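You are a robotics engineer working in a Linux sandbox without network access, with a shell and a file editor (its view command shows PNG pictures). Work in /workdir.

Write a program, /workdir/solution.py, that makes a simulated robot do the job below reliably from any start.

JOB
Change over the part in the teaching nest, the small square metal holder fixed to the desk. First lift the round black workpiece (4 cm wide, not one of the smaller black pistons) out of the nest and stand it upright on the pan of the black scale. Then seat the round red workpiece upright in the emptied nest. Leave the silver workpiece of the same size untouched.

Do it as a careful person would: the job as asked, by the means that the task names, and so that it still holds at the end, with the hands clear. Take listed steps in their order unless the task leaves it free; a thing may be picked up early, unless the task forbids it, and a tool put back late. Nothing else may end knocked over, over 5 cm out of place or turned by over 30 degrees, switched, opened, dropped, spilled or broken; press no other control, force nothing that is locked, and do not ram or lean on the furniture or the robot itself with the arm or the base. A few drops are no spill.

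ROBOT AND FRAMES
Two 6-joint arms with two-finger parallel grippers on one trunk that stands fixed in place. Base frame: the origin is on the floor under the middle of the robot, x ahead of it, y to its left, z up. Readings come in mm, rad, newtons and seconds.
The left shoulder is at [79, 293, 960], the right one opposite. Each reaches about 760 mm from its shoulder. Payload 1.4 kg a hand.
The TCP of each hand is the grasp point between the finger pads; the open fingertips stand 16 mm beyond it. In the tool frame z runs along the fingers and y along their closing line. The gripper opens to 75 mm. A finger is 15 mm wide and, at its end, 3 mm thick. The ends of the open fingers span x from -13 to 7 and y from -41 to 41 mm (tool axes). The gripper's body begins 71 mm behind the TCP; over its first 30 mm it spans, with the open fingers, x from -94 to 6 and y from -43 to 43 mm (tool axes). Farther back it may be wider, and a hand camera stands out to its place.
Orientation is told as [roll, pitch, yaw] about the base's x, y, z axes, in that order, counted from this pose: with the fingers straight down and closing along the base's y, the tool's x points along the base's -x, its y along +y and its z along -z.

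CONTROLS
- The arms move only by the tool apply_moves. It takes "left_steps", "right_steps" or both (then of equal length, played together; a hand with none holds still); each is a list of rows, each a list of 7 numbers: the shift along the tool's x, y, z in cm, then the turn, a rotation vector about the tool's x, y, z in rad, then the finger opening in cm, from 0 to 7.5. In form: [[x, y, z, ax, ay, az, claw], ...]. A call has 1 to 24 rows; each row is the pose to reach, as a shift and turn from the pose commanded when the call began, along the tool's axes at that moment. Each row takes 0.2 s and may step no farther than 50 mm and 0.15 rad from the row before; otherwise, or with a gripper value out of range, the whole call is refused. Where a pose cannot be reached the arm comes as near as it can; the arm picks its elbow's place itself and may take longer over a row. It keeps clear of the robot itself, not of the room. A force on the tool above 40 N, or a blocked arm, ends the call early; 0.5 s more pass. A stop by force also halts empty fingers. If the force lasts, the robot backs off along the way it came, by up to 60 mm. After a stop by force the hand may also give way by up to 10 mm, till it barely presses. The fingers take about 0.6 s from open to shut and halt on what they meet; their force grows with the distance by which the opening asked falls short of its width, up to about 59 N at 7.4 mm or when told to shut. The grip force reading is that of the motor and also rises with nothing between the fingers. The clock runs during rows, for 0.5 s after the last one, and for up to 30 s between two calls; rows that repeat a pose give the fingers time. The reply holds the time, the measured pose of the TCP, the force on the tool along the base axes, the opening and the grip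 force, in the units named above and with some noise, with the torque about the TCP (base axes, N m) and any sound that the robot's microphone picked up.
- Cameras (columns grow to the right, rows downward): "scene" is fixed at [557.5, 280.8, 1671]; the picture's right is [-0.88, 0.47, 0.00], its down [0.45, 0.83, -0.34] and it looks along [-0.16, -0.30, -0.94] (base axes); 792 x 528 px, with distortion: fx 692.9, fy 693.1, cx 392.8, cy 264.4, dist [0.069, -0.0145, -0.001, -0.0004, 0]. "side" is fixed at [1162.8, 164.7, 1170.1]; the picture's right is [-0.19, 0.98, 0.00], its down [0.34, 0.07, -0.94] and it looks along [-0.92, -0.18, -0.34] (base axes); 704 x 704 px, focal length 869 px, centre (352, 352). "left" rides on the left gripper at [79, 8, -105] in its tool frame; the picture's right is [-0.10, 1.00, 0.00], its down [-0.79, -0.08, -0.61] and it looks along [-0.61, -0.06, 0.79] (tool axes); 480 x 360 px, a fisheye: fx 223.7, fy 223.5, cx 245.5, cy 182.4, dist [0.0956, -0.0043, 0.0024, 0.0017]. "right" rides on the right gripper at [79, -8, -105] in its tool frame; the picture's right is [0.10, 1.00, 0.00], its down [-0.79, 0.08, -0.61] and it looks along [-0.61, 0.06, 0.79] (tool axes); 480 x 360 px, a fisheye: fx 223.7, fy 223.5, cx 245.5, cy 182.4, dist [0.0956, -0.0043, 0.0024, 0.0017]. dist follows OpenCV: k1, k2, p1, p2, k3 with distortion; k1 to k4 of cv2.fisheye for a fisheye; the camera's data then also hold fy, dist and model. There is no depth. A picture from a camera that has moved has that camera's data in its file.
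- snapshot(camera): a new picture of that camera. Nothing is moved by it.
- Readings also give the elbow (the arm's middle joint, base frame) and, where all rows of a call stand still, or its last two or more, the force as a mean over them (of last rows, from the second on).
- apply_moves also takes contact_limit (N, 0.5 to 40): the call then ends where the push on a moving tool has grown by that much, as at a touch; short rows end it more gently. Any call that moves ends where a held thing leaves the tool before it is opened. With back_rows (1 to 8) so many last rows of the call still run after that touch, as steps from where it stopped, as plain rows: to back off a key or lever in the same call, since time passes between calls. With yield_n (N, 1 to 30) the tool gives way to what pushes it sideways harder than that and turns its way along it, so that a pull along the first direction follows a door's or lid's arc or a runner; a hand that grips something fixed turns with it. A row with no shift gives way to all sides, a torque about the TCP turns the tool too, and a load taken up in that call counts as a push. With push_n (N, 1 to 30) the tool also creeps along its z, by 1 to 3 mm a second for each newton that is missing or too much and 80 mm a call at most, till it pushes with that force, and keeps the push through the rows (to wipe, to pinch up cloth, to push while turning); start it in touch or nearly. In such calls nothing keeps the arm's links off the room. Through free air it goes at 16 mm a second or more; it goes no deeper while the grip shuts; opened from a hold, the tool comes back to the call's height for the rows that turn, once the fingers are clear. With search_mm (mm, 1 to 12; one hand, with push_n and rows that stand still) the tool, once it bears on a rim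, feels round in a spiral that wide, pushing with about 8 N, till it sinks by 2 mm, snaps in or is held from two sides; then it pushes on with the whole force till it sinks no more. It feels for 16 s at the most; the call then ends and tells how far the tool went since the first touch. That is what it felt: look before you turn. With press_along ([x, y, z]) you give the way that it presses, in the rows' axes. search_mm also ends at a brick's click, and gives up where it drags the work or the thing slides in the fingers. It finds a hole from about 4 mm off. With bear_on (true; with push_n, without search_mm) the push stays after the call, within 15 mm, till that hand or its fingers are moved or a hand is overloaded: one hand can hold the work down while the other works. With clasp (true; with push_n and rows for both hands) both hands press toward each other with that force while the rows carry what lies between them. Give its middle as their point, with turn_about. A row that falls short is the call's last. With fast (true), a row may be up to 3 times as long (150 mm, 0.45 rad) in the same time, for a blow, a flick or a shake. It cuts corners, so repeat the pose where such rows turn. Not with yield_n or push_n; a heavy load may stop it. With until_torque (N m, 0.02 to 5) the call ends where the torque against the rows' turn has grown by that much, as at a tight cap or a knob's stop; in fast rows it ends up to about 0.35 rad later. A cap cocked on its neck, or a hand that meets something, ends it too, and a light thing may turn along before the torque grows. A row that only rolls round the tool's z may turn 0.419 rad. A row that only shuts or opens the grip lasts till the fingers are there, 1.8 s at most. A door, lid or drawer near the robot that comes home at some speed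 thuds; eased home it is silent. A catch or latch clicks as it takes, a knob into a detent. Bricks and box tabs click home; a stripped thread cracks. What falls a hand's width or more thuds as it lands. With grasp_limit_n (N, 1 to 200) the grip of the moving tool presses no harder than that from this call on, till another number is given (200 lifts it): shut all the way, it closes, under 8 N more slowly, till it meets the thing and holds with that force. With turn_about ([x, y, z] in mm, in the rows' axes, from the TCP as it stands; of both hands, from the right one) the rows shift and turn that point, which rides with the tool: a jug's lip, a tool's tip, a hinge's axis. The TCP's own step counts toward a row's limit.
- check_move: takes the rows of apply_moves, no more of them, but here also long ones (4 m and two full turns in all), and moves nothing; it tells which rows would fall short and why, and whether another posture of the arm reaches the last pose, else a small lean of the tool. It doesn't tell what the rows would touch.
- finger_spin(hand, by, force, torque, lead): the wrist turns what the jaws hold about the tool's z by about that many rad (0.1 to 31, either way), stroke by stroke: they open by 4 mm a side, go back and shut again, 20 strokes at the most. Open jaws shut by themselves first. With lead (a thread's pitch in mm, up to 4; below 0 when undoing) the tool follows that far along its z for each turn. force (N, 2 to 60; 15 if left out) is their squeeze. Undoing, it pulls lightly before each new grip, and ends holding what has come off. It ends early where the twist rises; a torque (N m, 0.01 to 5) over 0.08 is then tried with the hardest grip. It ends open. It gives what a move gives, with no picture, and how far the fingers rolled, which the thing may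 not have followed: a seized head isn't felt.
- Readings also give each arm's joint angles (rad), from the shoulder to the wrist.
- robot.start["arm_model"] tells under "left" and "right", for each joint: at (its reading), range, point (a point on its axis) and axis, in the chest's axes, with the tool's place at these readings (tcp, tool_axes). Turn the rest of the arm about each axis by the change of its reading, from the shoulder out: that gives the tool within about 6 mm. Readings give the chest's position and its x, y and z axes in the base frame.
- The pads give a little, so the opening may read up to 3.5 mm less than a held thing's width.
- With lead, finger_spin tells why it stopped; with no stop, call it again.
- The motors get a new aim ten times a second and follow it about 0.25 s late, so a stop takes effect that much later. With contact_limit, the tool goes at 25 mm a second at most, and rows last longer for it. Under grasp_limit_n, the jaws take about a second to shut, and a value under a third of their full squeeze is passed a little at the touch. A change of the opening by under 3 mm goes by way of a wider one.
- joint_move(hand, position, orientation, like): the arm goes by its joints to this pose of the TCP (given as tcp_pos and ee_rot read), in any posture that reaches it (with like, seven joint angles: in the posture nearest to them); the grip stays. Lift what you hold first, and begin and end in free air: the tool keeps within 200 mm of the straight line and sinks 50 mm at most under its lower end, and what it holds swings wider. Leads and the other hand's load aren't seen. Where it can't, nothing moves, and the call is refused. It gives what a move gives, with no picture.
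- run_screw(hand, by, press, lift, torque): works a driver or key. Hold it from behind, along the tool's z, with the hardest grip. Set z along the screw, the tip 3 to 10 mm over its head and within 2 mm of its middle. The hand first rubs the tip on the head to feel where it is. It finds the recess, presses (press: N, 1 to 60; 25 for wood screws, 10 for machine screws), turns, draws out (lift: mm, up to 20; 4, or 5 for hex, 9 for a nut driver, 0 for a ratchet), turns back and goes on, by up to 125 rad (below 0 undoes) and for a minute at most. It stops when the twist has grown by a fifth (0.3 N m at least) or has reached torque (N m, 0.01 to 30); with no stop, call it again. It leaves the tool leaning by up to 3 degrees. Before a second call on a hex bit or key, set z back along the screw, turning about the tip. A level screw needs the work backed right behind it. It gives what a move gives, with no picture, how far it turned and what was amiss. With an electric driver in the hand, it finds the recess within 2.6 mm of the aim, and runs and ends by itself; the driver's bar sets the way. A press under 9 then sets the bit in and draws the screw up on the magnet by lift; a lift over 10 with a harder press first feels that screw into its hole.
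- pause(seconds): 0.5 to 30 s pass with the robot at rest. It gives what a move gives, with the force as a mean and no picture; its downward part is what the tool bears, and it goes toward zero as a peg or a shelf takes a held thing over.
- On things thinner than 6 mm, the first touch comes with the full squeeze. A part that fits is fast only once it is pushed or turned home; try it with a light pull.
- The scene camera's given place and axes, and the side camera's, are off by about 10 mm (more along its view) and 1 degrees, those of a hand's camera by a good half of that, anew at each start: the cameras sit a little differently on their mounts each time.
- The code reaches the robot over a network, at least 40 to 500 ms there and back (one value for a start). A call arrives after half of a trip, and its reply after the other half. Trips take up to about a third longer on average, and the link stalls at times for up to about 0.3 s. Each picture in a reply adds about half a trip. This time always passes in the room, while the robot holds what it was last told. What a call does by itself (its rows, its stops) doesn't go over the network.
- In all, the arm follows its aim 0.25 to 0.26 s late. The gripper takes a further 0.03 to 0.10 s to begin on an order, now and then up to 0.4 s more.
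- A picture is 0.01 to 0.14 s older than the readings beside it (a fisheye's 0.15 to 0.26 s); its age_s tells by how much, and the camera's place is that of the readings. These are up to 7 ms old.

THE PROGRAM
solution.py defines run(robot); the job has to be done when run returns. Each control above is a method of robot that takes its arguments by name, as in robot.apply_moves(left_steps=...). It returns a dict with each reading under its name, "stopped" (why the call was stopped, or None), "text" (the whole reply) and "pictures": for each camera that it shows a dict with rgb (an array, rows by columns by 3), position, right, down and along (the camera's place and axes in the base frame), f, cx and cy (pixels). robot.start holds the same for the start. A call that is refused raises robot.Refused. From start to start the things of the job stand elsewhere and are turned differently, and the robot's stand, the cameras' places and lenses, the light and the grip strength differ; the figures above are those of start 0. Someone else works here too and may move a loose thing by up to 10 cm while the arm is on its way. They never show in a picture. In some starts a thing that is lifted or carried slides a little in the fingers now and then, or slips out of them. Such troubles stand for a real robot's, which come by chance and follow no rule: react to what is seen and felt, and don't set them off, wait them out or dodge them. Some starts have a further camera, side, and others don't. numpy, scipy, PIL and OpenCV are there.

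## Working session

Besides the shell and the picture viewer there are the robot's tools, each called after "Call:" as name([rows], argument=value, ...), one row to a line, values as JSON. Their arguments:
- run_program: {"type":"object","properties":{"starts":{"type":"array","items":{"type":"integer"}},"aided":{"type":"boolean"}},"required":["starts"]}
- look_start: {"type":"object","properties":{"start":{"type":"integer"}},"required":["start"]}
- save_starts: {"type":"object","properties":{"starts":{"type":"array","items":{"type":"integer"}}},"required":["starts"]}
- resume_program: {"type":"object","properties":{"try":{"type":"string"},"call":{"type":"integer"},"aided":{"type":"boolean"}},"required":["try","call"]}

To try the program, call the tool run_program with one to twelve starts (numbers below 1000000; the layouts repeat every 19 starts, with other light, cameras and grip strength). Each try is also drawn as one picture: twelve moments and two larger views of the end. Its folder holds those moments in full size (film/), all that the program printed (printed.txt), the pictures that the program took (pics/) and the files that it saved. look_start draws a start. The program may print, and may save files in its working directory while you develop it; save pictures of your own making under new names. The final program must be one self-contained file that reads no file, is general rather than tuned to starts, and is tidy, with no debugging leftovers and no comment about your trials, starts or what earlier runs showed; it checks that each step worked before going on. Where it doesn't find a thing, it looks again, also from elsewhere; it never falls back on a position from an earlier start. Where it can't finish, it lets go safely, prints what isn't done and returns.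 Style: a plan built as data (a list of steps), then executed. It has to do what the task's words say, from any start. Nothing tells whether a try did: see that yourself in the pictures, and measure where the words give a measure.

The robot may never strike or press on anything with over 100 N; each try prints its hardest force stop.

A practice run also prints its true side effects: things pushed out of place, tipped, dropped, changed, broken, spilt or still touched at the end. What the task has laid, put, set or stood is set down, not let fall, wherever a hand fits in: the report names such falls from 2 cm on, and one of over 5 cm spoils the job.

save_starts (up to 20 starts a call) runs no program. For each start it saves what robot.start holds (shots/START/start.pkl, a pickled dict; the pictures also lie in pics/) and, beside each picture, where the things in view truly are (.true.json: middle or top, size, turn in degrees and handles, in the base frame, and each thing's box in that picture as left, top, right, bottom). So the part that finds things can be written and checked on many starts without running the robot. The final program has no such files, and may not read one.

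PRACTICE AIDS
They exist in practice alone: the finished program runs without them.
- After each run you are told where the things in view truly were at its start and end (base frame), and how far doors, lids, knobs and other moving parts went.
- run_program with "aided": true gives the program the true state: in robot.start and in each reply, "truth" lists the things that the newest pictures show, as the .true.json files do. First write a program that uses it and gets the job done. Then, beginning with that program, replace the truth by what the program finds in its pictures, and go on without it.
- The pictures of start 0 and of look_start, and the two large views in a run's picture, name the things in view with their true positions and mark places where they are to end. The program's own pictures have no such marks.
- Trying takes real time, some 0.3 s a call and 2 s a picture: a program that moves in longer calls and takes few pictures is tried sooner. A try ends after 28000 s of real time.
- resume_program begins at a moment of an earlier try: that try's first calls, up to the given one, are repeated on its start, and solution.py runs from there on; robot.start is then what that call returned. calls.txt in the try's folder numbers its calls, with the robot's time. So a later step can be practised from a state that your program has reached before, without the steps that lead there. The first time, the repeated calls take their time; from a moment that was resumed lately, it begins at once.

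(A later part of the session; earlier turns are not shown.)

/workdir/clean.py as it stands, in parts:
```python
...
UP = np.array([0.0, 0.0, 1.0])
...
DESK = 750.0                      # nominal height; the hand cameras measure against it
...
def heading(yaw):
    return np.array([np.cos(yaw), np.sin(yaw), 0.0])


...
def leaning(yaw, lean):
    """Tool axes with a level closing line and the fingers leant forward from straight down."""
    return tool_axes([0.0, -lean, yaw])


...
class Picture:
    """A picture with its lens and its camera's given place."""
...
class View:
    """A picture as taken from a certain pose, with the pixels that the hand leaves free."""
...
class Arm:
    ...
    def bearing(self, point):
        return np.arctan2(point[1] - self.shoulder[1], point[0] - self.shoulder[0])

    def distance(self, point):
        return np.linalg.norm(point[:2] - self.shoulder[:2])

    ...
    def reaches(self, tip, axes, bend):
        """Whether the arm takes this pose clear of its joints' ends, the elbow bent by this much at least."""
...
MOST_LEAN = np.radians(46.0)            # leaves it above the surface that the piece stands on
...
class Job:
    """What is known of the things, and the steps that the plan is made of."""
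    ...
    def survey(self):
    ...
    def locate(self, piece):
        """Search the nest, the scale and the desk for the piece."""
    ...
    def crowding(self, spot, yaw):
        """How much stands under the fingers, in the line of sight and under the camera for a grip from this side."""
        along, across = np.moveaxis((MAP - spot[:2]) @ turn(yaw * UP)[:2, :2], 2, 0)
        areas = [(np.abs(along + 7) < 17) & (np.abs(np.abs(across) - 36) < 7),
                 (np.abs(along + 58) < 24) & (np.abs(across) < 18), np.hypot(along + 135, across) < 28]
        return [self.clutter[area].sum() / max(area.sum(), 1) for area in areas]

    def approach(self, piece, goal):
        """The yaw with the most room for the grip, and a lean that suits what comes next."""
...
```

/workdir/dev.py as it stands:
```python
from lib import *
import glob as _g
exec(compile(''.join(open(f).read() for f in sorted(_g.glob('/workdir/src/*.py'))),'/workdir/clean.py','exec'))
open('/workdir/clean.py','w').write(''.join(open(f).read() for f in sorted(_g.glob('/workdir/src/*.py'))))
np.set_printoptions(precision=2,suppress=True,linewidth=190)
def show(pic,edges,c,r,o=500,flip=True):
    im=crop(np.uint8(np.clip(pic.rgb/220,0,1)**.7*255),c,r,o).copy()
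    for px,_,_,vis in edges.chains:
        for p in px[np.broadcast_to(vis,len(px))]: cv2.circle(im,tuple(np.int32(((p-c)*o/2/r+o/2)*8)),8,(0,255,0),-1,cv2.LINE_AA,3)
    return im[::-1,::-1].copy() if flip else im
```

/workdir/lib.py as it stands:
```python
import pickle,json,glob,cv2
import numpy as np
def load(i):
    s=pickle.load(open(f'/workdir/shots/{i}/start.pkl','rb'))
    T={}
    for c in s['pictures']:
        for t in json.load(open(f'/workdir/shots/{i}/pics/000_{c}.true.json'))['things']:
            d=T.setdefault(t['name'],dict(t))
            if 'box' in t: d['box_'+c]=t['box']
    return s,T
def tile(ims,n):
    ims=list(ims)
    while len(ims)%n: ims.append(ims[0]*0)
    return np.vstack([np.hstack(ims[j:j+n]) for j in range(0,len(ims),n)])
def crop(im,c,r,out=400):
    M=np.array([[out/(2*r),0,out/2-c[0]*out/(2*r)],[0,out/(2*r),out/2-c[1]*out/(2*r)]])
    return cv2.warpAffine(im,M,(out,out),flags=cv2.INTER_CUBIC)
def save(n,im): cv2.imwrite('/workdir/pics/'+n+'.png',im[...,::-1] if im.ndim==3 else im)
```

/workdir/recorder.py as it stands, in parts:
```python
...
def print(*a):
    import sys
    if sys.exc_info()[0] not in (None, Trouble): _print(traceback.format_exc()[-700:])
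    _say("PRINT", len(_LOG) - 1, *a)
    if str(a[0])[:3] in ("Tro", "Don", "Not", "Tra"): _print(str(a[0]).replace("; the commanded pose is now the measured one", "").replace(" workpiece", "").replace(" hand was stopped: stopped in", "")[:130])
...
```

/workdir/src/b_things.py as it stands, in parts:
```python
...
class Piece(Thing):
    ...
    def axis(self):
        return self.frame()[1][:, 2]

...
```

Call:
run_program(starts=[380,381,382,383,384,385,386,387,388,393,395,396])

```text
start 380: the program ran to its end; ended at 192 s after 122 calls; force stops 0; side effects: none; picture: runs/023_start380/film.png
truly, at the start (base frame, mm): black workpiece middle [585.0, 35.0, 799.0], turned -90.0 degrees; parts scale pan top [548.0, -105.0, 768.0], turned -90.0 degrees; red workpiece middle [483.0, 130.0, 762.0], turned -30.0 degrees; teaching nest on the desk top [585.0, 35.0, 788.0], turned -90.0 degrees; silver workpiece middle [411.0, 271.0, 762.0], turned 92.0 degrees; parts scale tare button middle [444.0, -160.0, 769.0], slid to -0.0 (shut 0.0, open 2.0); parts scale middle [530.0, -105.0, 759.0], turned -90.0 degrees; marker pen middle [640.0, 100.0, 759.0], turned -2.0 degrees; grey workpiece pallet middle [645.0, -300.0, 756.0], turned -90.0 degrees; silver piston middle [697.0, -35.0, 764.0], turned -90.0 degrees; silver piston middle [697.0, 15.0, 764.0], turned -90.0 degrees
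truly, at the end (base frame, mm): black workpiece middle [552.0, -104.0, 779.0], turned -96.0 degrees; parts scale pan top [548.0, -105.0, 768.0], turned -90.0 degrees; red workpiece middle [587.0, 33.0, 800.0], turned -37.0 degrees; teaching nest on the desk top [585.0, 35.0, 788.0], turned -90.0 degrees; silver workpiece middle [411.0, 271.0, 762.0], turned 92.0 degrees; parts scale tare button middle [444.0, -160.0, 769.0], slid to -0.0 (shut 0.0, open 2.0); parts scale middle [530.0, -105.0, 759.0], turned -90.0 degrees; cross screwdriver middle [585.0, -540.0, 765.0], turned -87.0 degrees
truly, parts that move: parts scale tare button slides from 0 (shut) to 2 (open) mm: -0 at the start, -0 to -0 on the way, -0 at the end; swing key slides from 0 (shut) to 2 (open) mm: -0 at the start, -0 to -0 on the way, -0 at the end; feed key slides from 0 (shut) to 2 (open) mm: -0 at the start, -0 to -0 on the way, -0 at the end; test key slides from 0 (shut) to 2 (open) mm: -0 at the start, -0 to -0 on the way, -0 at the end
Done.

start 381: the program ran to its end; ended at 148 s after 116 calls; force stops 0; side effects: none; picture: runs/023_start381/film.png
truly, at the start (base frame, mm): black workpiece middle [635.0, 85.0, 799.0], turned -90.0 degrees; parts scale pan top [598.0, -55.0, 768.0], turned -90.0 degrees; red workpiece middle [474.0, 132.0, 762.0], turned 170.0 degrees; teaching nest on the desk top [635.0, 85.0, 788.0], turned -90.0 degrees; silver workpiece middle [516.0, 253.0, 762.0], turned 173.0 degrees; parts scale tare button middle [494.0, -110.0, 769.0], slid to -0.0 (shut 0.0, open 2.0); parts scale middle [580.0, -55.0, 759.0], turned -90.0 degrees; marker pen middle [690.0, 150.0, 759.0], turned -2.0 degrees
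truly, at the end (base frame, mm): black workpiece middle [595.0, -52.0, 779.0], turned -102.0 degrees; parts scale pan top [598.0, -55.0, 768.0], turned -90.0 degrees; red workpiece middle [637.0, 84.0, 800.0], turned 171.0 degrees; teaching nest on the desk top [635.0, 85.0, 788.0], turned -90.0 degrees; silver workpiece middle [516.0, 253.0, 762.0], turned 173.0 degrees; parts scale tare button middle [494.0, -110.0, 769.0], slid to -0.0 (shut 0.0, open 2.0)
truly, parts that move: parts scale tare button slides from 0 (shut) to 2 (open) mm: -0 at the start, -0 to -0 on the way, -0 at the end; feed key slides from 0 (shut) to 2 (open) mm: -0 at the start, -0 to -0 on the way, -0 at the end
Done.

start 382: the program ran to its end; ended at 203 s after 128 calls; force stops 0; side effects: none; picture: runs/023_start382/film.png
truly, at the start (base frame, mm): black workpiece middle [685.0, 30.0, 799.0], turned 84.0 degrees; parts scale pan top [648.0, -105.0, 768.0], turned -90.0 degrees; red workpiece middle [467.0, 51.0, 762.0], turned -68.0 degrees; teaching nest on the desk top [685.0, 35.0, 788.0], turned -90.0 degrees; silver workpiece middle [428.0, 214.0, 762.0], turned 90.0 degrees; parts scale tare button middle [544.0, -160.0, 769.0], slid to -0.0 (shut 0.0, open 2.0); parts scale middle [630.0, -105.0, 759.0], turned -90.0 degrees
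truly, at the end (base frame, mm): black workpiece middle [647.0, -107.0, 779.0], turned 72.0 degrees; parts scale pan top [648.0, -105.0, 768.0], turned -90.0 degrees; red workpiece middle [684.0, 36.0, 800.0], turned -59.0 degrees; teaching nest on the desk top [685.0, 35.0, 788.0], turned -90.0 degrees; silver workpiece middle [428.0, 214.0, 762.0], turned 90.0 degrees; parts scale tare button middle [544.0, -160.0, 769.0], slid to -0.0 (shut 0.0, open 2.0)
truly, parts that move: parts scale tare button slides from 0 (shut) to 2 (open) mm: -0 at the start, -0 to -0 on the way, -0 at the end; feed key slides from 0 (shut) to 2 (open) mm: -0 at the start, -0 to -0 on the way, -0 at the end
Done.

start 383: the program ran to its end; ended at 164 s after 117 calls; force stops 0; side effects: none; picture: runs/023_start383/film.png
truly, at the start (base frame, mm): black workpiece middle [635.0, 85.0, 799.0], turned -90.0 degrees; parts scale pan top [598.0, -55.0, 768.0], turned -90.0 degrees; red workpiece middle [502.0, 269.0, 762.0], turned 36.0 degrees; teaching nest on the desk top [635.0, 85.0, 788.0], turned -90.0 degrees; silver workpiece middle [561.0, 162.0, 762.0], turned -53.0 degrees; parts scale tare button middle [494.0, -110.0, 769.0], slid to -0.0 (shut 0.0, open 2.0); parts scale middle [580.0, -55.0, 759.0], turned -90.0 degrees
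truly, at the end (base frame, mm): black workpiece middle [592.0, -57.0, 779.0], turned -104.0 degrees; parts scale pan top [598.0, -55.0, 768.0], turned -90.0 degrees; red workpiece middle [635.0, 85.0, 800.0], turned 19.0 degrees; teaching nest on the desk top [635.0, 85.0, 788.0], turned -90.0 degrees; silver workpiece middle [561.0, 162.0, 762.0], turned -53.0 degrees; parts scale tare button middle [494.0, -110.0, 769.0], slid to -0.0 (shut 0.0, open 2.0)
truly, parts that move: parts scale tare button slides from 0 (shut) to 2 (open) mm: -0 at the start, -0 to -0 on the way, -0 at the end; feed key slides from 0 (shut) to 2 (open) mm: -0 at the start, -0 to -0 on the way, -0 at the end
Done.

start 384: the program ran to its end; ended at 190 s after 153 calls; force stops 0; side effects: none; picture: runs/023_start384/film.png
truly, at the start (base frame, mm): black workpiece middle [635.0, 35.0, 799.0], turned -90.0 degrees; parts scale pan top [598.0, -105.0, 768.0], turned -90.0 degrees; red workpiece middle [400.0, 99.0, 762.0], turned 55.0 degrees; teaching nest on the desk top [635.0, 35.0, 788.0], turned -90.0 degrees; silver workpiece middle [473.0, 163.0, 762.0], turned -169.0 degrees; parts scale tare button middle [494.0, -160.0, 769.0], slid to -0.0 (shut 0.0, open 2.0); parts scale middle [580.0, -105.0, 759.0], turned -90.0 degrees
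truly, at the end (base frame, mm): black workpiece middle [603.0, -103.0, 779.0], turned -95.0 degrees; parts scale pan top [598.0, -105.0, 768.0], turned -90.0 degrees; red workpiece middle [637.0, 33.0, 800.0], turned 63.0 degrees; teaching nest on the desk top [635.0, 35.0, 788.0], turned -90.0 degrees; silver workpiece middle [473.0, 163.0, 762.0], turned -169.0 degrees; parts scale tare button middle [494.0, -160.0, 769.0], slid to -0.0 (shut 0.0, open 2.0)
truly, parts that move: parts scale tare button slides from 0 (shut) to 2 (open) mm: -0 at the start, -0 to -0 on the way, -0 at the end; feed key slides from 0 (shut) to 2 (open) mm: -0 at the start, -0 to -0 on the way, -0 at the end; swing key slides from 0 (shut) to 2 (open) mm: -0 at the start, -0 to -0 on the way, -0 at the end
Trouble in 'pick up the red workpiece': the red workpiece isn't where it was
Done.

start 385: the program ran to its end; ended at 241 s after 175 calls; force stops 0; side effects: none; picture: runs/023_start385/film.png
truly, at the start (base frame, mm): black workpiece middle [685.0, 35.0, 799.0], turned -90.0 degrees; parts scale pan top [648.0, -105.0, 768.0], turned -90.0 degrees; red workpiece middle [635.0, 161.0, 762.0], turned 71.0 degrees; teaching nest on the desk top [685.0, 35.0, 788.0], turned -90.0 degrees; silver workpiece middle [548.0, 223.0, 762.0], turned 135.0 degrees; parts scale tare button middle [544.0, -160.0, 769.0], slid to -0.0 (shut 0.0, open 2.0); parts scale middle [630.0, -105.0, 759.0], turned -90.0 degrees
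truly, at the end (base frame, mm): black workpiece middle [652.0, -104.0, 779.0], turned -99.0 degrees; parts scale pan top [648.0, -105.0, 768.0], turned -90.0 degrees; red workpiece middle [686.0, 35.0, 800.0], turned 1.0 degrees; teaching nest on the desk top [685.0, 35.0, 788.0], turned -90.0 degrees; silver workpiece middle [548.0, 223.0, 762.0], turned 135.0 degrees; parts scale tare button middle [544.0, -160.0, 769.0], slid to -0.0 (shut 0.0, open 2.0)
truly, parts that move: parts scale tare button slides from 0 (shut) to 2 (open) mm: -0 at the start, -0 to -0 on the way, -0 at the end; feed key slides from 0 (shut) to 2 (open) mm: -0 at the start, -0 to -0 on the way, -0 at the end; swing key slides from 0 (shut) to 2 (open) mm: -0 at the start, -0 to -0 on the way, -0 at the end
Trouble in 'lift the black workpiece out of the nest': the fingers don't hold the black workpiece
Trouble in 'pick up the red workpiece': the red workpiece isn't where it was
Done.

start 386: the program ran to its end; ended at 162 s after 132 calls; force stops 0; side effects: none; picture: runs/023_start386/film.png
truly, at the start (base frame, mm): black workpiece middle [635.0, 85.0, 799.0], turned -90.0 degrees; parts scale pan top [598.0, -55.0, 768.0], turned -90.0 degrees; red workpiece middle [511.0, 272.0, 762.0], turned -35.0 degrees; teaching nest on the desk top [635.0, 85.0, 788.0], turned -90.0 degrees; silver workpiece middle [523.0, 178.0, 762.0], turned -179.0 degrees; parts scale tare button middle [494.0, -110.0, 769.0], slid to -0.0 (shut 0.0, open 2.0); parts scale middle [580.0, -55.0, 759.0], turned -90.0 degrees
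truly, at the end (base frame, mm): black workpiece middle [595.0, -53.0, 779.0], turned -102.0 degrees; parts scale pan top [598.0, -55.0, 768.0], turned -90.0 degrees; red workpiece middle [635.0, 85.0, 800.0], turned -72.0 degrees; teaching nest on the desk top [635.0, 85.0, 788.0], turned -90.0 degrees; silver workpiece middle [523.0, 178.0, 762.0], turned -179.0 degrees; parts scale tare button middle [494.0, -110.0, 769.0], slid to -0.0 (shut 0.0, open 2.0)
truly, parts that move: parts scale tare button slides from 0 (shut) to 2 (open) mm: -0 at the start, -0 to -0 on the way, -0 at the end; feed key slides from 0 (shut) to 2 (open) mm: -0 at the start, -0 to -0 on the way, -0 at the end
Trouble in 'pick up the red workpiece': the red workpiece isn't where it was
Trouble in 'pick up the red workpiece': the left hand can't reach [564. 293. 854.]
Done.

start 387: the program ran to its end; ended at 154 s after 116 calls; force stops 0; side effects: none; picture: runs/023_start387/film.png
truly, at the start (base frame, mm): black workpiece middle [685.0, 85.0, 799.0], turned -90.0 degrees; parts scale pan top [648.0, -55.0, 768.0], turned -90.0 degrees; red workpiece middle [438.0, 80.0, 762.0], turned 14.0 degrees; teaching nest on the desk top [685.0, 85.0, 788.0], turned -90.0 degrees; silver workpiece middle [489.0, 346.0, 762.0], turned 42.0 degrees; parts scale tare button middle [544.0, -110.0, 769.0], slid to -0.0 (shut 0.0, open 2.0); parts scale middle [630.0, -55.0, 759.0], turned -90.0 degrees
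truly, at the end (base frame, mm): black workpiece middle [643.0, -56.0, 779.0], turned -103.0 degrees; parts scale pan top [648.0, -55.0, 768.0], turned -90.0 degrees; red workpiece middle [682.0, 85.0, 800.0], turned 27.0 degrees; teaching nest on the desk top [685.0, 85.0, 788.0], turned -90.0 degrees; silver workpiece middle [489.0, 346.0, 762.0], turned 42.0 degrees; parts scale tare button middle [544.0, -110.0, 769.0], slid to -0.0 (shut 0.0, open 2.0)
truly, parts that move: parts scale tare button slides from 0 (shut) to 2 (open) mm: -0 at the start, -0 to -0 on the way, -0 at the end; feed key slides from 0 (shut) to 2 (open) mm: -0 at the start, -0 to -0 on the way, -0 at the end
Done.

start 388: the program ran to its end; ended at 194 s after 153 calls; force stops 0; side effects: none; picture: runs/023_start388/film.png
truly, at the start (base frame, mm): black workpiece middle [585.0, -15.0, 799.0], turned -90.0 degrees; parts scale pan top [548.0, -155.0, 768.0], turned -90.0 degrees; red workpiece middle [436.0, 129.0, 762.0], turned -91.0 degrees; teaching nest on the desk top [585.0, -15.0, 788.0], turned -90.0 degrees; silver workpiece middle [375.0, 244.0, 762.0], turned -135.0 degrees; parts scale tare button middle [444.0, -210.0, 769.0], slid to -0.0 (shut 0.0, open 2.0); parts scale middle [530.0, -155.0, 759.0], turned -90.0 degrees; marker pen middle [640.0, 50.0, 759.0], turned -2.0 degrees; silver piston middle [697.0, -85.0, 764.0], turned -90.0 degrees
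truly, at the end (base frame, mm): black workpiece middle [552.0, -154.0, 779.0], turned -100.0 degrees; parts scale pan top [548.0, -155.0, 768.0], turned -90.0 degrees; red workpiece middle [586.0, -13.0, 800.0], turned -57.0 degrees; teaching nest on the desk top [585.0, -15.0, 788.0], turned -90.0 degrees; silver workpiece middle [375.0, 244.0, 762.0], turned -135.0 degrees; parts scale tare button middle [444.0, -210.0, 769.0], slid to -0.0 (shut 0.0, open 2.0); parts scale middle [530.0, -155.0, 759.0], turned -90.0 degrees
truly, parts that move: parts scale tare button slides from 0 (shut) to 2 (open) mm: -0 at the start, -0 to -0 on the way, -0 at the end; feed key slides from 0 (shut) to 2 (open) mm: -0 at the start, -0 to -0 on the way, -0 at the end; swing key slides from 0 (shut) to 2 (open) mm: -0 at the start, -0 to -0 on the way, -0 at the end; test key slides from 0 (shut) to 2 (open) mm: -0 at the start, -0 to -0 on the way, -0 at the end; laptop space key slides from 0 (shut) to 1 (open) mm: -0 at the start, -0 to -0 on the way, -0 at the end
Trouble in 'pick up the red workpiece': the fingers don't hold the red workpiece
Done.

start 393: the program ran to its end; ended at 335 s after 238 calls; force stops 0; side effects: none; picture: runs/023_start393/film.png
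truly, at the start (base frame, mm): black workpiece middle [685.0, -15.0, 799.0], turned -90.0 degrees; parts scale pan top [648.0, -155.0, 768.0], turned -90.0 degrees; red workpiece middle [539.0, 2.0, 762.0], turned 76.0 degrees; teaching nest on the desk top [685.0, -15.0, 788.0], turned -90.0 degrees; silver workpiece middle [515.0, 260.0, 762.0], turned 158.0 degrees; parts scale tare button middle [544.0, -210.0, 769.0], slid to -0.0 (shut 0.0, open 2.0); parts scale middle [630.0, -155.0, 759.0], turned -90.0 degrees
truly, at the end (base frame, mm): black workpiece middle [650.0, -155.0, 779.0], turned -146.0 degrees; parts scale pan top [648.0, -155.0, 768.0], turned -90.0 degrees; red workpiece middle [685.0, -14.0, 800.0], turned 69.0 degrees; teaching nest on the desk top [685.0, -15.0, 788.0], turned -90.0 degrees; silver workpiece middle [515.0, 260.0, 762.0], turned 158.0 degrees; parts scale tare button middle [544.0, -210.0, 769.0], slid to -0.0 (shut 0.0, open 2.0)
truly, parts that move: parts scale tare button slides from 0 (shut) to 2 (open) mm: -0 at the start, -0 to -0 on the way, -0 at the end; feed key slides from 0 (shut) to 2 (open) mm: -0 at the start, -0 to -0 on the way, -0 at the end; swing key slides from 0 (shut) to 2 (open) mm: -0 at the start, -0 to -0 on the way, -0 at the end
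Trouble in 'stand the black workpiece on the scale': the right hand was stopped: stopped in row 12 (right hand): the held thing left the tool; the commanded pose is now the measured one
Trouble in 'lift the black workpiece out of the nest': the fingers don't hold the black workpiece
Trouble in 'turn the black workpiece over if it has toppled': the black workpiece had toppled and needs a new grip
Done.

start 395: the program ran to its end; ended at 838 s after 539 calls; force stops 0; side effects: part tipped; picture: runs/023_start395/film.png
truly, at the start (base frame, mm): black workpiece middle [679.0, 31.0, 799.0], turned 13.0 degrees; parts scale pan top [648.0, -105.0, 768.0], turned -90.0 degrees; red workpiece middle [420.0, 115.0, 762.0], turned -15.0 degrees; teaching nest on the desk top [685.0, 35.0, 788.0], turned -90.0 degrees; silver workpiece middle [540.0, 302.0, 762.0], turned 28.0 degrees; parts scale tare button middle [544.0, -160.0, 769.0], slid to -0.0 (shut 0.0, open 2.0); parts scale middle [630.0, -105.0, 759.0], turned -90.0 degrees
truly, at the end (base frame, mm): black workpiece middle [456.0, -215.0, 770.0], turned 128.0 degrees; parts scale pan top [648.0, -105.0, 768.0], turned -90.0 degrees; red workpiece middle [420.0, 115.0, 762.0], turned -15.0 degrees; teaching nest on the desk top [685.0, 35.0, 788.0], turned -90.0 degrees; silver workpiece middle [540.0, 302.0, 762.0], turned 28.0 degrees; parts scale tare button middle [544.0, -160.0, 769.0], slid to -0.0 (shut 0.0, open 2.0)
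truly, parts that move: parts scale tare button slides from 0 (shut) to 2 (open) mm: -0 at the start, -0 to -0 on the way, -0 at the end; feed key slides from 0 (shut) to 2 (open) mm: -0 at the start, -0 to -0 on the way, -0 at the end; test key slides from 0 (shut) to 2 (open) mm: -0 at the start, -0 to -0 on the way, -0 at the end; swing key slides from 0 (shut) to 2 (open) mm: -0 at the start, -0 to -0 on the way, -0 at the end
Trouble in 'stand the black workpiece on the scale': the right hand was stopped: stopped in row 8 (right hand): the held thing left the tool; the commanded pose is now the measured one
Trouble in 'turn the black workpiece over if it has toppled': the black workpiece had toppled and needs a new grip
Trouble in 'turn the black workpiece over if it has toppled': the black workpiece had toppled and needs a new grip
Trouble in 'turn the black workpiece over if it has toppled': the black workpiece had toppled and needs a new grip
Trouble in 'turn the black workpiece over if it has toppled': the black workpiece had toppled and needs a new grip
Trouble in 'turn the black workpiece over if it has toppled': the black workpiece had toppled and needs a new grip
Trouble in 'lift the black workpiece out of the nest': the fingers don't hold the black workpiece
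Trouble in 'turn the black workpiece over if it has toppled': the black workpiece had toppled and needs a new grip
Trouble in 'turn the black workpiece over if it has toppled': the black workpiece had toppled and needs a new grip
Trouble in 'lift the black workpiece out of the nest': the right hand was stopped: stopped in row 10 (right hand): the held thing left the tool; the commanded pose is now the measured one
Trouble in 'turn the black workpiece over if it has toppled': the black workpiece had toppled and needs a new grip
Trouble in 'turn the black workpiece over if it has toppled': the black workpiece had toppled and needs a new grip
Not done: turn the black workpiece over if it has toppled; stand the black workpiece on the scale; check the black workpiece on the scale; find the red workpiece; pick up the red workpiece; turn the red workpiece over if it has toppled; seat the red workpiece in the nest; check the red workpiece in the nest; see that the black workpiece is still on the scale; see that the red workpiece is still in the nest

start 396: the program ran to its end; ended at 168 s after 134 calls; force stops 0; side effects: none; picture: runs/023_start396/film.png
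truly, at the start (base frame, mm): black workpiece middle [635.0, -15.0, 799.0], turned -90.0 degrees; parts scale pan top [598.0, -155.0, 768.0], turned -90.0 degrees; red workpiece middle [576.0, 102.0, 762.0], turned -118.0 degrees; teaching nest on the desk top [635.0, -15.0, 788.0], turned -90.0 degrees; silver workpiece middle [506.0, 218.0, 762.0], turned 33.0 degrees; parts scale tare button middle [494.0, -210.0, 769.0], slid to -0.0 (shut 0.0, open 2.0); parts scale middle [580.0, -155.0, 759.0], turned -90.0 degrees
truly, at the end (base frame, mm): black workpiece middle [603.0, -155.0, 779.0], turned -102.0 degrees; parts scale pan top [598.0, -155.0, 768.0], turned -90.0 degrees; red workpiece middle [637.0, -13.0, 800.0], turned -130.0 degrees; teaching nest on the desk top [635.0, -15.0, 788.0], turned -90.0 degrees; silver workpiece middle [506.0, 218.0, 762.0], turned 33.0 degrees; parts scale tare button middle [494.0, -210.0, 769.0], slid to -0.0 (shut 0.0, open 2.0); parts scale middle [580.0, -155.0, 759.0], turned -90.0 degrees
truly, parts that move: parts scale tare button slides from 0 (shut) to 2 (open) mm: -0 at the start, -0 to -0 on the way, -0 at the end; feed key slides from 0 (shut) to 2 (open) mm: -0 at the start, -0 to -0 on the way, -0 at the end; swing key slides from 0 (shut) to 2 (open) mm: -0 at the start, -0 to -0 on the way, -0 at the end
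Done.
```

```bash
cd /workdir && ls runs/023_start395/pics | grep png | tr '\n' ' ' | cut -c1-1800; echo; ls runs/023_start395/pics | head -3; sed -n '30,34p' runs/023_start395/calls.txt | cut -c1-200; echo; ls runs/023_start393/pics | grep png | tr '\n' ' '
```

```text
000_left.png 000_right.png 000_scene.png 000_side.png 006_scene.png 010_right.png 013_right.png 017_right.png 021_right.png 026_right.png 033_right.png 040_right.png 048_scene.png 052_right.png 056_right.png 060_right.png 066_right.png 073_right.png 110_scene.png 114_right.png 117_right.png 120_right.png 126_right.png 132_right.png 165_scene.png 168_right.png 172_right.png 175_right.png 181_right.png 187_right.png 192_right.png 223_scene.png 226_right.png 229_right.png 232_right.png 238_right.png 243_right.png 277_scene.png 280_right.png 283_right.png 287_right.png 295_right.png 300_right.png 331_scene.png 334_right.png 337_right.png 340_right.png 345_right.png 351_right.png 357_scene.png 360_right.png 363_right.png 366_right.png 376_right.png 382_right.png 387_right.png 419_scene.png 422_right.png 426_right.png 429_right.png 434_right.png 439_right.png 470_scene.png 474_right.png 477_right.png 480_right.png 485_right.png 494_scene.png 497_right.png 500_right.png 503_right.png 508_right.png 513_right.png 540_scene.png 543_right.png 546_right.png 549_right.png 554_right.png 559_right.png 

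000_left.json
000_left.png
000_right.json
30 47.3 s apply_moves
31 48.5 s pause
32 49.7 s pause
33 50.0 s snapshot
34 52.5 s apply_moves

000_left.png 000_right.png 000_scene.png 000_side.png 006_scene.png 010_right.png 013_right.png 017_right.png 021_right.png 026_right.png 033_right.png 038_right.png 044_right.png 051_scene.png 055_right.png 058_right.png 062_right.png 068_right.png 074_right.png 081_scene.png 086_right.png 090_right.png 094_right.png 103_right.png 111_right.png 117_right.png 149_scene.png 152_right.png 156_right.png 159_right.png 172_right.png 178_right.png 181_right.png 184_right.png 191_right.png 195_right.png 205_right.png 211_right.png 216_scene.png 219_right.png 222_right.png 227_right.png 232_right.png 237_right.png 241_right.png 244_right.png 248_right.png 254_right.png 260_right.png 266_right.png 271_scene.png 272_scene.png 
```

```bash
cd /workdir && cat > m.py <<'E'
import sys,cv2,numpy as np,glob,os
run=sys.argv[1];R=int(os.environ.get('R',55));O=int(os.environ.get('O',250));ims=[]
for i in sys.argv[2:]:
    f=glob.glob(f'runs/{run}/pics/{int(i):03d}_*.png')[0];im=cv2.imread(f)
    im=im[max(135-R,0):135+R,240-R:240+R][::-1,::-1] if 'scene' not in f else im[60:460,100:500]
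    im=cv2.resize(np.uint8((im/255.)**.6*255),(O,O),interpolation=cv2.INTER_CUBIC);cv2.putText(im,i,(4,18),0,.6,(0,0,255),2);ims.append(im)
n=int(os.environ.get('N',6));ims+=[ims[0]*0]*(-len(ims)%n)
cv2.imwrite('pics/a.png',np.vstack([np.hstack(ims[k:k+n]) for k in range(0,len(ims),n)]))
E
python m.py 023_start395 33 56 66 73 117 126 132 172 187 192 229 238 243 283 295 300 337 345 363 387 426 439 500 513
```

```text
(no output)
```

View /workdir/pics/a.png

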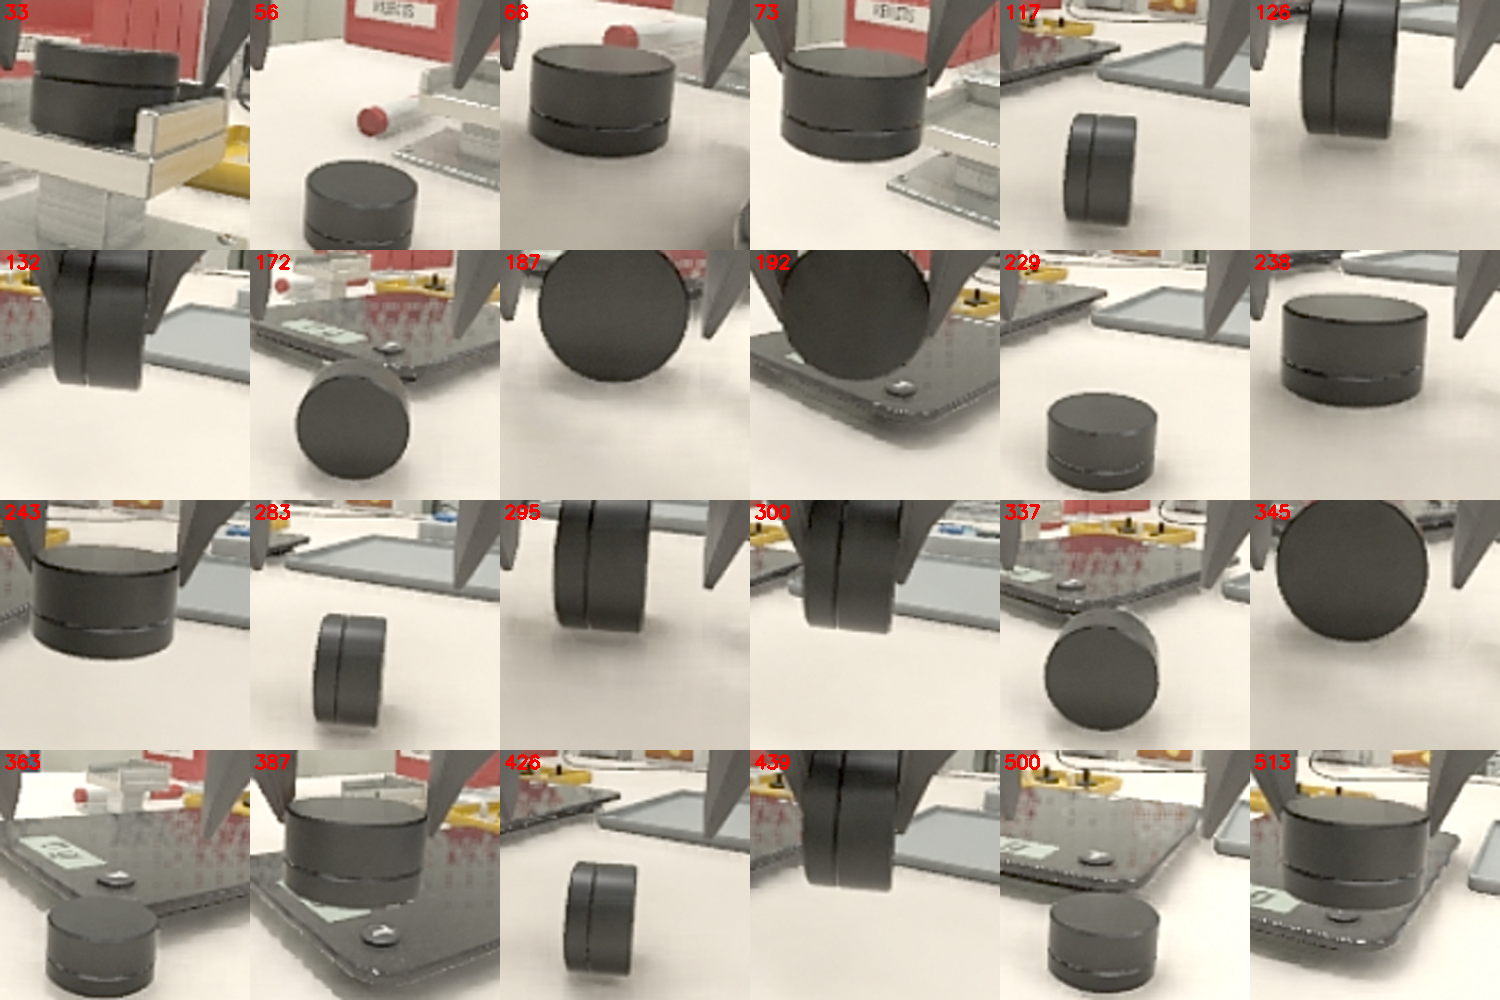

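```bash
cd /workdir && cat > t_turn.py <<'E'
from dev import *
import json
def pic(run,i,cam):
    d=json.load(open(f'runs/{run}/pics/{i:03d}_{cam}.json'));d['rgb']=cv2.imread(f'runs/{run}/pics/{i:03d}_{cam}.png')[...,::-1];return Picture(d)
class R: start=load(15)[0]
if __name__=='__main__':
    j=Job(R);j.arm=a=j.arms['right']
    j.views=lambda:iter([View(pic('023_start395',6,'scene'))]);j.survey();j.black.fell=True
    for i in (48,110,165):
        j.views=lambda:iter([View(pic('023_start395',i,'scene'))]);j.locate(j.black);p=j.black;s=p.place[:3];st=a.bearing(s)
        ways=np.arctan2(*p.axis()[1::-1])+np.array([0,np.pi/2]);yaws=st+(ways-st)%np.pi-np.pi/2
        print(i,s,round(a.distance(s)),[(np.degrees(y-st).round(),np.round(j.crowding(s,y),2),a.reaches(s,leaning(y,MOST_LEAN),.55)) for y in yaws])
    print(a.model['range'])
    for lean in (-25,-15,35,40,46):
      print('lean',lean)
      for dist in (280,310,340,370,400,430,460,520):
        s=np.r_[a.shoulder[:2]+dist*heading(.2)[:2],DESK+25]
        print(dist,''.join('#' if a.reaches(s,leaning(.2+np.radians(o),np.radians(lean)),.55) and a.reaches(s+50*UP,leaning(.2+np.radians(o),np.radians(lean)),.55) else '+' if a.reaches(s,leaning(.2+np.radians(o),np.radians(lean)),.55) else '.' for o in range(-90,91,10)),end=' ')
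      print()
E
python t_turn.py; python m.py 023_start393 33 58 74 90 111 117 156 178 184 195 205 211
```

```text
48 [598.99  31.19 761.25] 633 [(np.float64(-28.0), array([0.05, 0.  , 0.  ]), True), (np.float64(62.0), array([0.  , 0.82, 1.  ]), False)]
110 [ 466.08 -341.81  770.  ] 408 [(np.float64(30.0), array([0., 0., 0.]), True), (np.float64(-60.0), array([0.27, 0.  , 0.  ]), True)]
165 [ 466.11 -227.02  770.  ] 413 [(np.float64(-63.0), array([0., 0., 0.]), True), (np.float64(27.0), array([0., 0., 0.]), True)]
[[-2.58  3.02]
 [-1.54  2.06]
 [ 0.    0.  ]
 [ 0.03  3.05]
 [-1.54  1.54]
 [ 0.03  3.11]
 [-2.06  2.06]]
lean -25
280 ################### 310 ################### 340 #######+++++####### 370 #####+.......+##### 400 ####+.........+#### 430 ###.............### 460 ##...............## 520 ................... 
lean -15
280 ################### 310 ################### 340 ################### 370 ################### 400 ######+++++++###### 430 ####++.......++#### 460 ###+...........+### 520 ................... 
lean 35
280 ################### 310 ################### 340 ################### 370 ################### 400 ################### 430 ################### 460 ################### 520 .#################. 
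lean 40
280 ################### 310 ################### 340 ################### 370 ################### 400 ################### 430 ################### 460 ################### 520 .#################. 
lean 46
280 .#################. 310 .#################. 340 ################### 370 ################### 400 ################### 430 ################### 460 ################### 520 .#################. 
```

View /workdir/pics/a.png

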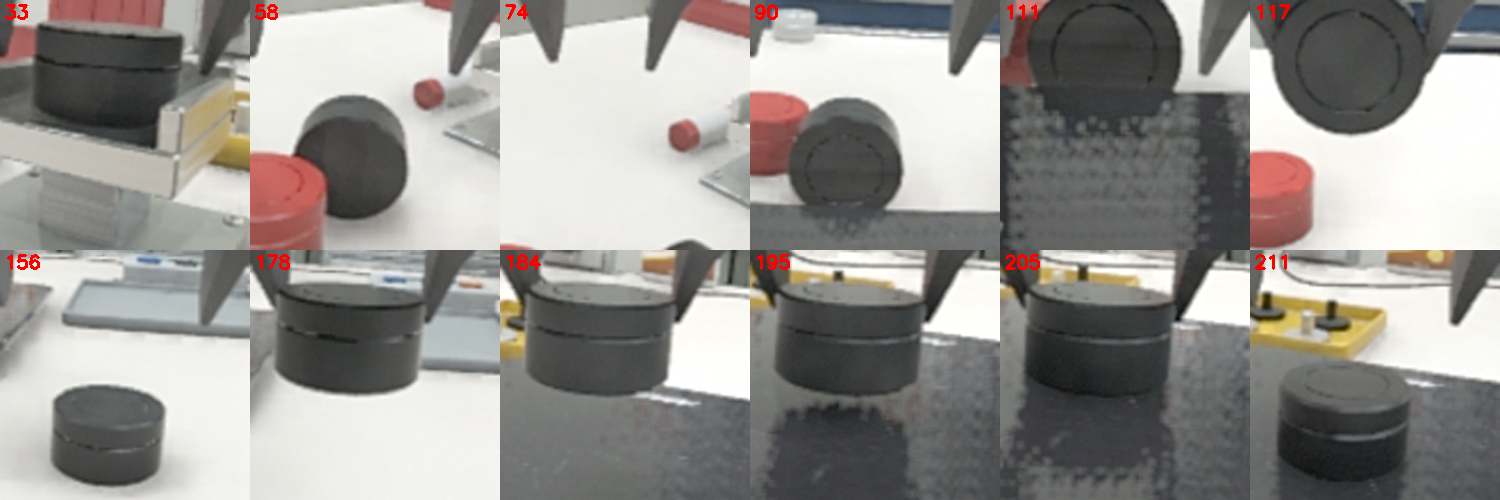

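```bash
cd /workdir && ls runs/023_start386/pics | grep png | tr '\n' ' '; cat > t_r.py <<'E'
from t_turn import *
R.start=load(6)[0];j=Job(R);a=j.arm
for p in ([564,293,854.5],[564,250,854.5],[530,293,854.5],[600,293,854.5]):
    print(p,[''.join('#' if a.reaches(np.array(p,float),leaning(np.radians(y),np.radians(l)),.55) else '.' for l in range(0,72,8)) for y in(-80,-40,-10,0,10,40,80)])
print(a.model['at'],a.model['axis'])
j.views=lambda:iter([View(pic('023_start386',6,'scene'))]);j.survey()
import glob
for f in sorted(glob.glob('runs/023_start386/pics/*scene.png'))[2:5]:
    i=int(f.split('/')[-1][:3]);j.views=lambda:iter([View(pic('023_start386',i,'scene'))]);j.locate(j.red);print(i,j.red.place,np.degrees(j.approach(j.red,j.nest)))
E
python t_r.py
```

```text
000_left.png 000_right.png 000_scene.png 000_side.png 006_scene.png 011_left.png 014_left.png 018_left.png 022_left.png 026_left.png 032_left.png 038_left.png 042_left.png 047_left.png 053_left.png 057_left.png 064_left.png 070_left.png 076_scene.png 080_left.png 083_left.png 085_left.png 093_scene.png 095_scene.png 099_left.png 104_left.png 107_left.png 113_left.png 119_left.png 122_left.png 126_left.png 130_left.png 137_left.png 145_left.png 151_left.png 155_scene.png 156_scene.png [564, 293, 854.5] ['..#######', '..#######', '..#######', '..#######', '..#######', '..#######', '..######.']
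[564, 250, 854.5] ['..#######', '..#######', '..#######', '..#######', '..#######', '..#######', '.........']
[530, 293, 854.5] ['#########', '.########', '.########', '.########', '.########', '.########', '#########']
[600, 293, 854.5] ['.........', '...######', '...######', '...######', '...######', '...######', '.........']
[0.23 0.17 0.   1.53 1.46 1.58 0.23] [[ 0.    0.   -1.  ]
 [ 0.23  0.97  0.  ]
 [ 0.    0.    0.  ]
 [ 0.23  0.97  0.  ]
 [ 0.23  0.97  0.  ]
 [ 0.97 -0.23 -0.01]
 [ 0.01 -0.01  1.  ]]
76 [506.85 257.39 762.5    0.     0.  ] [-5.46 40.  ]
93 [564.61 213.35 762.5    0.     0.  ] [-89.75  40.  ]
95 [564.6  213.36 762.5    0.     0.  ] [-89.75  40.  ]
```

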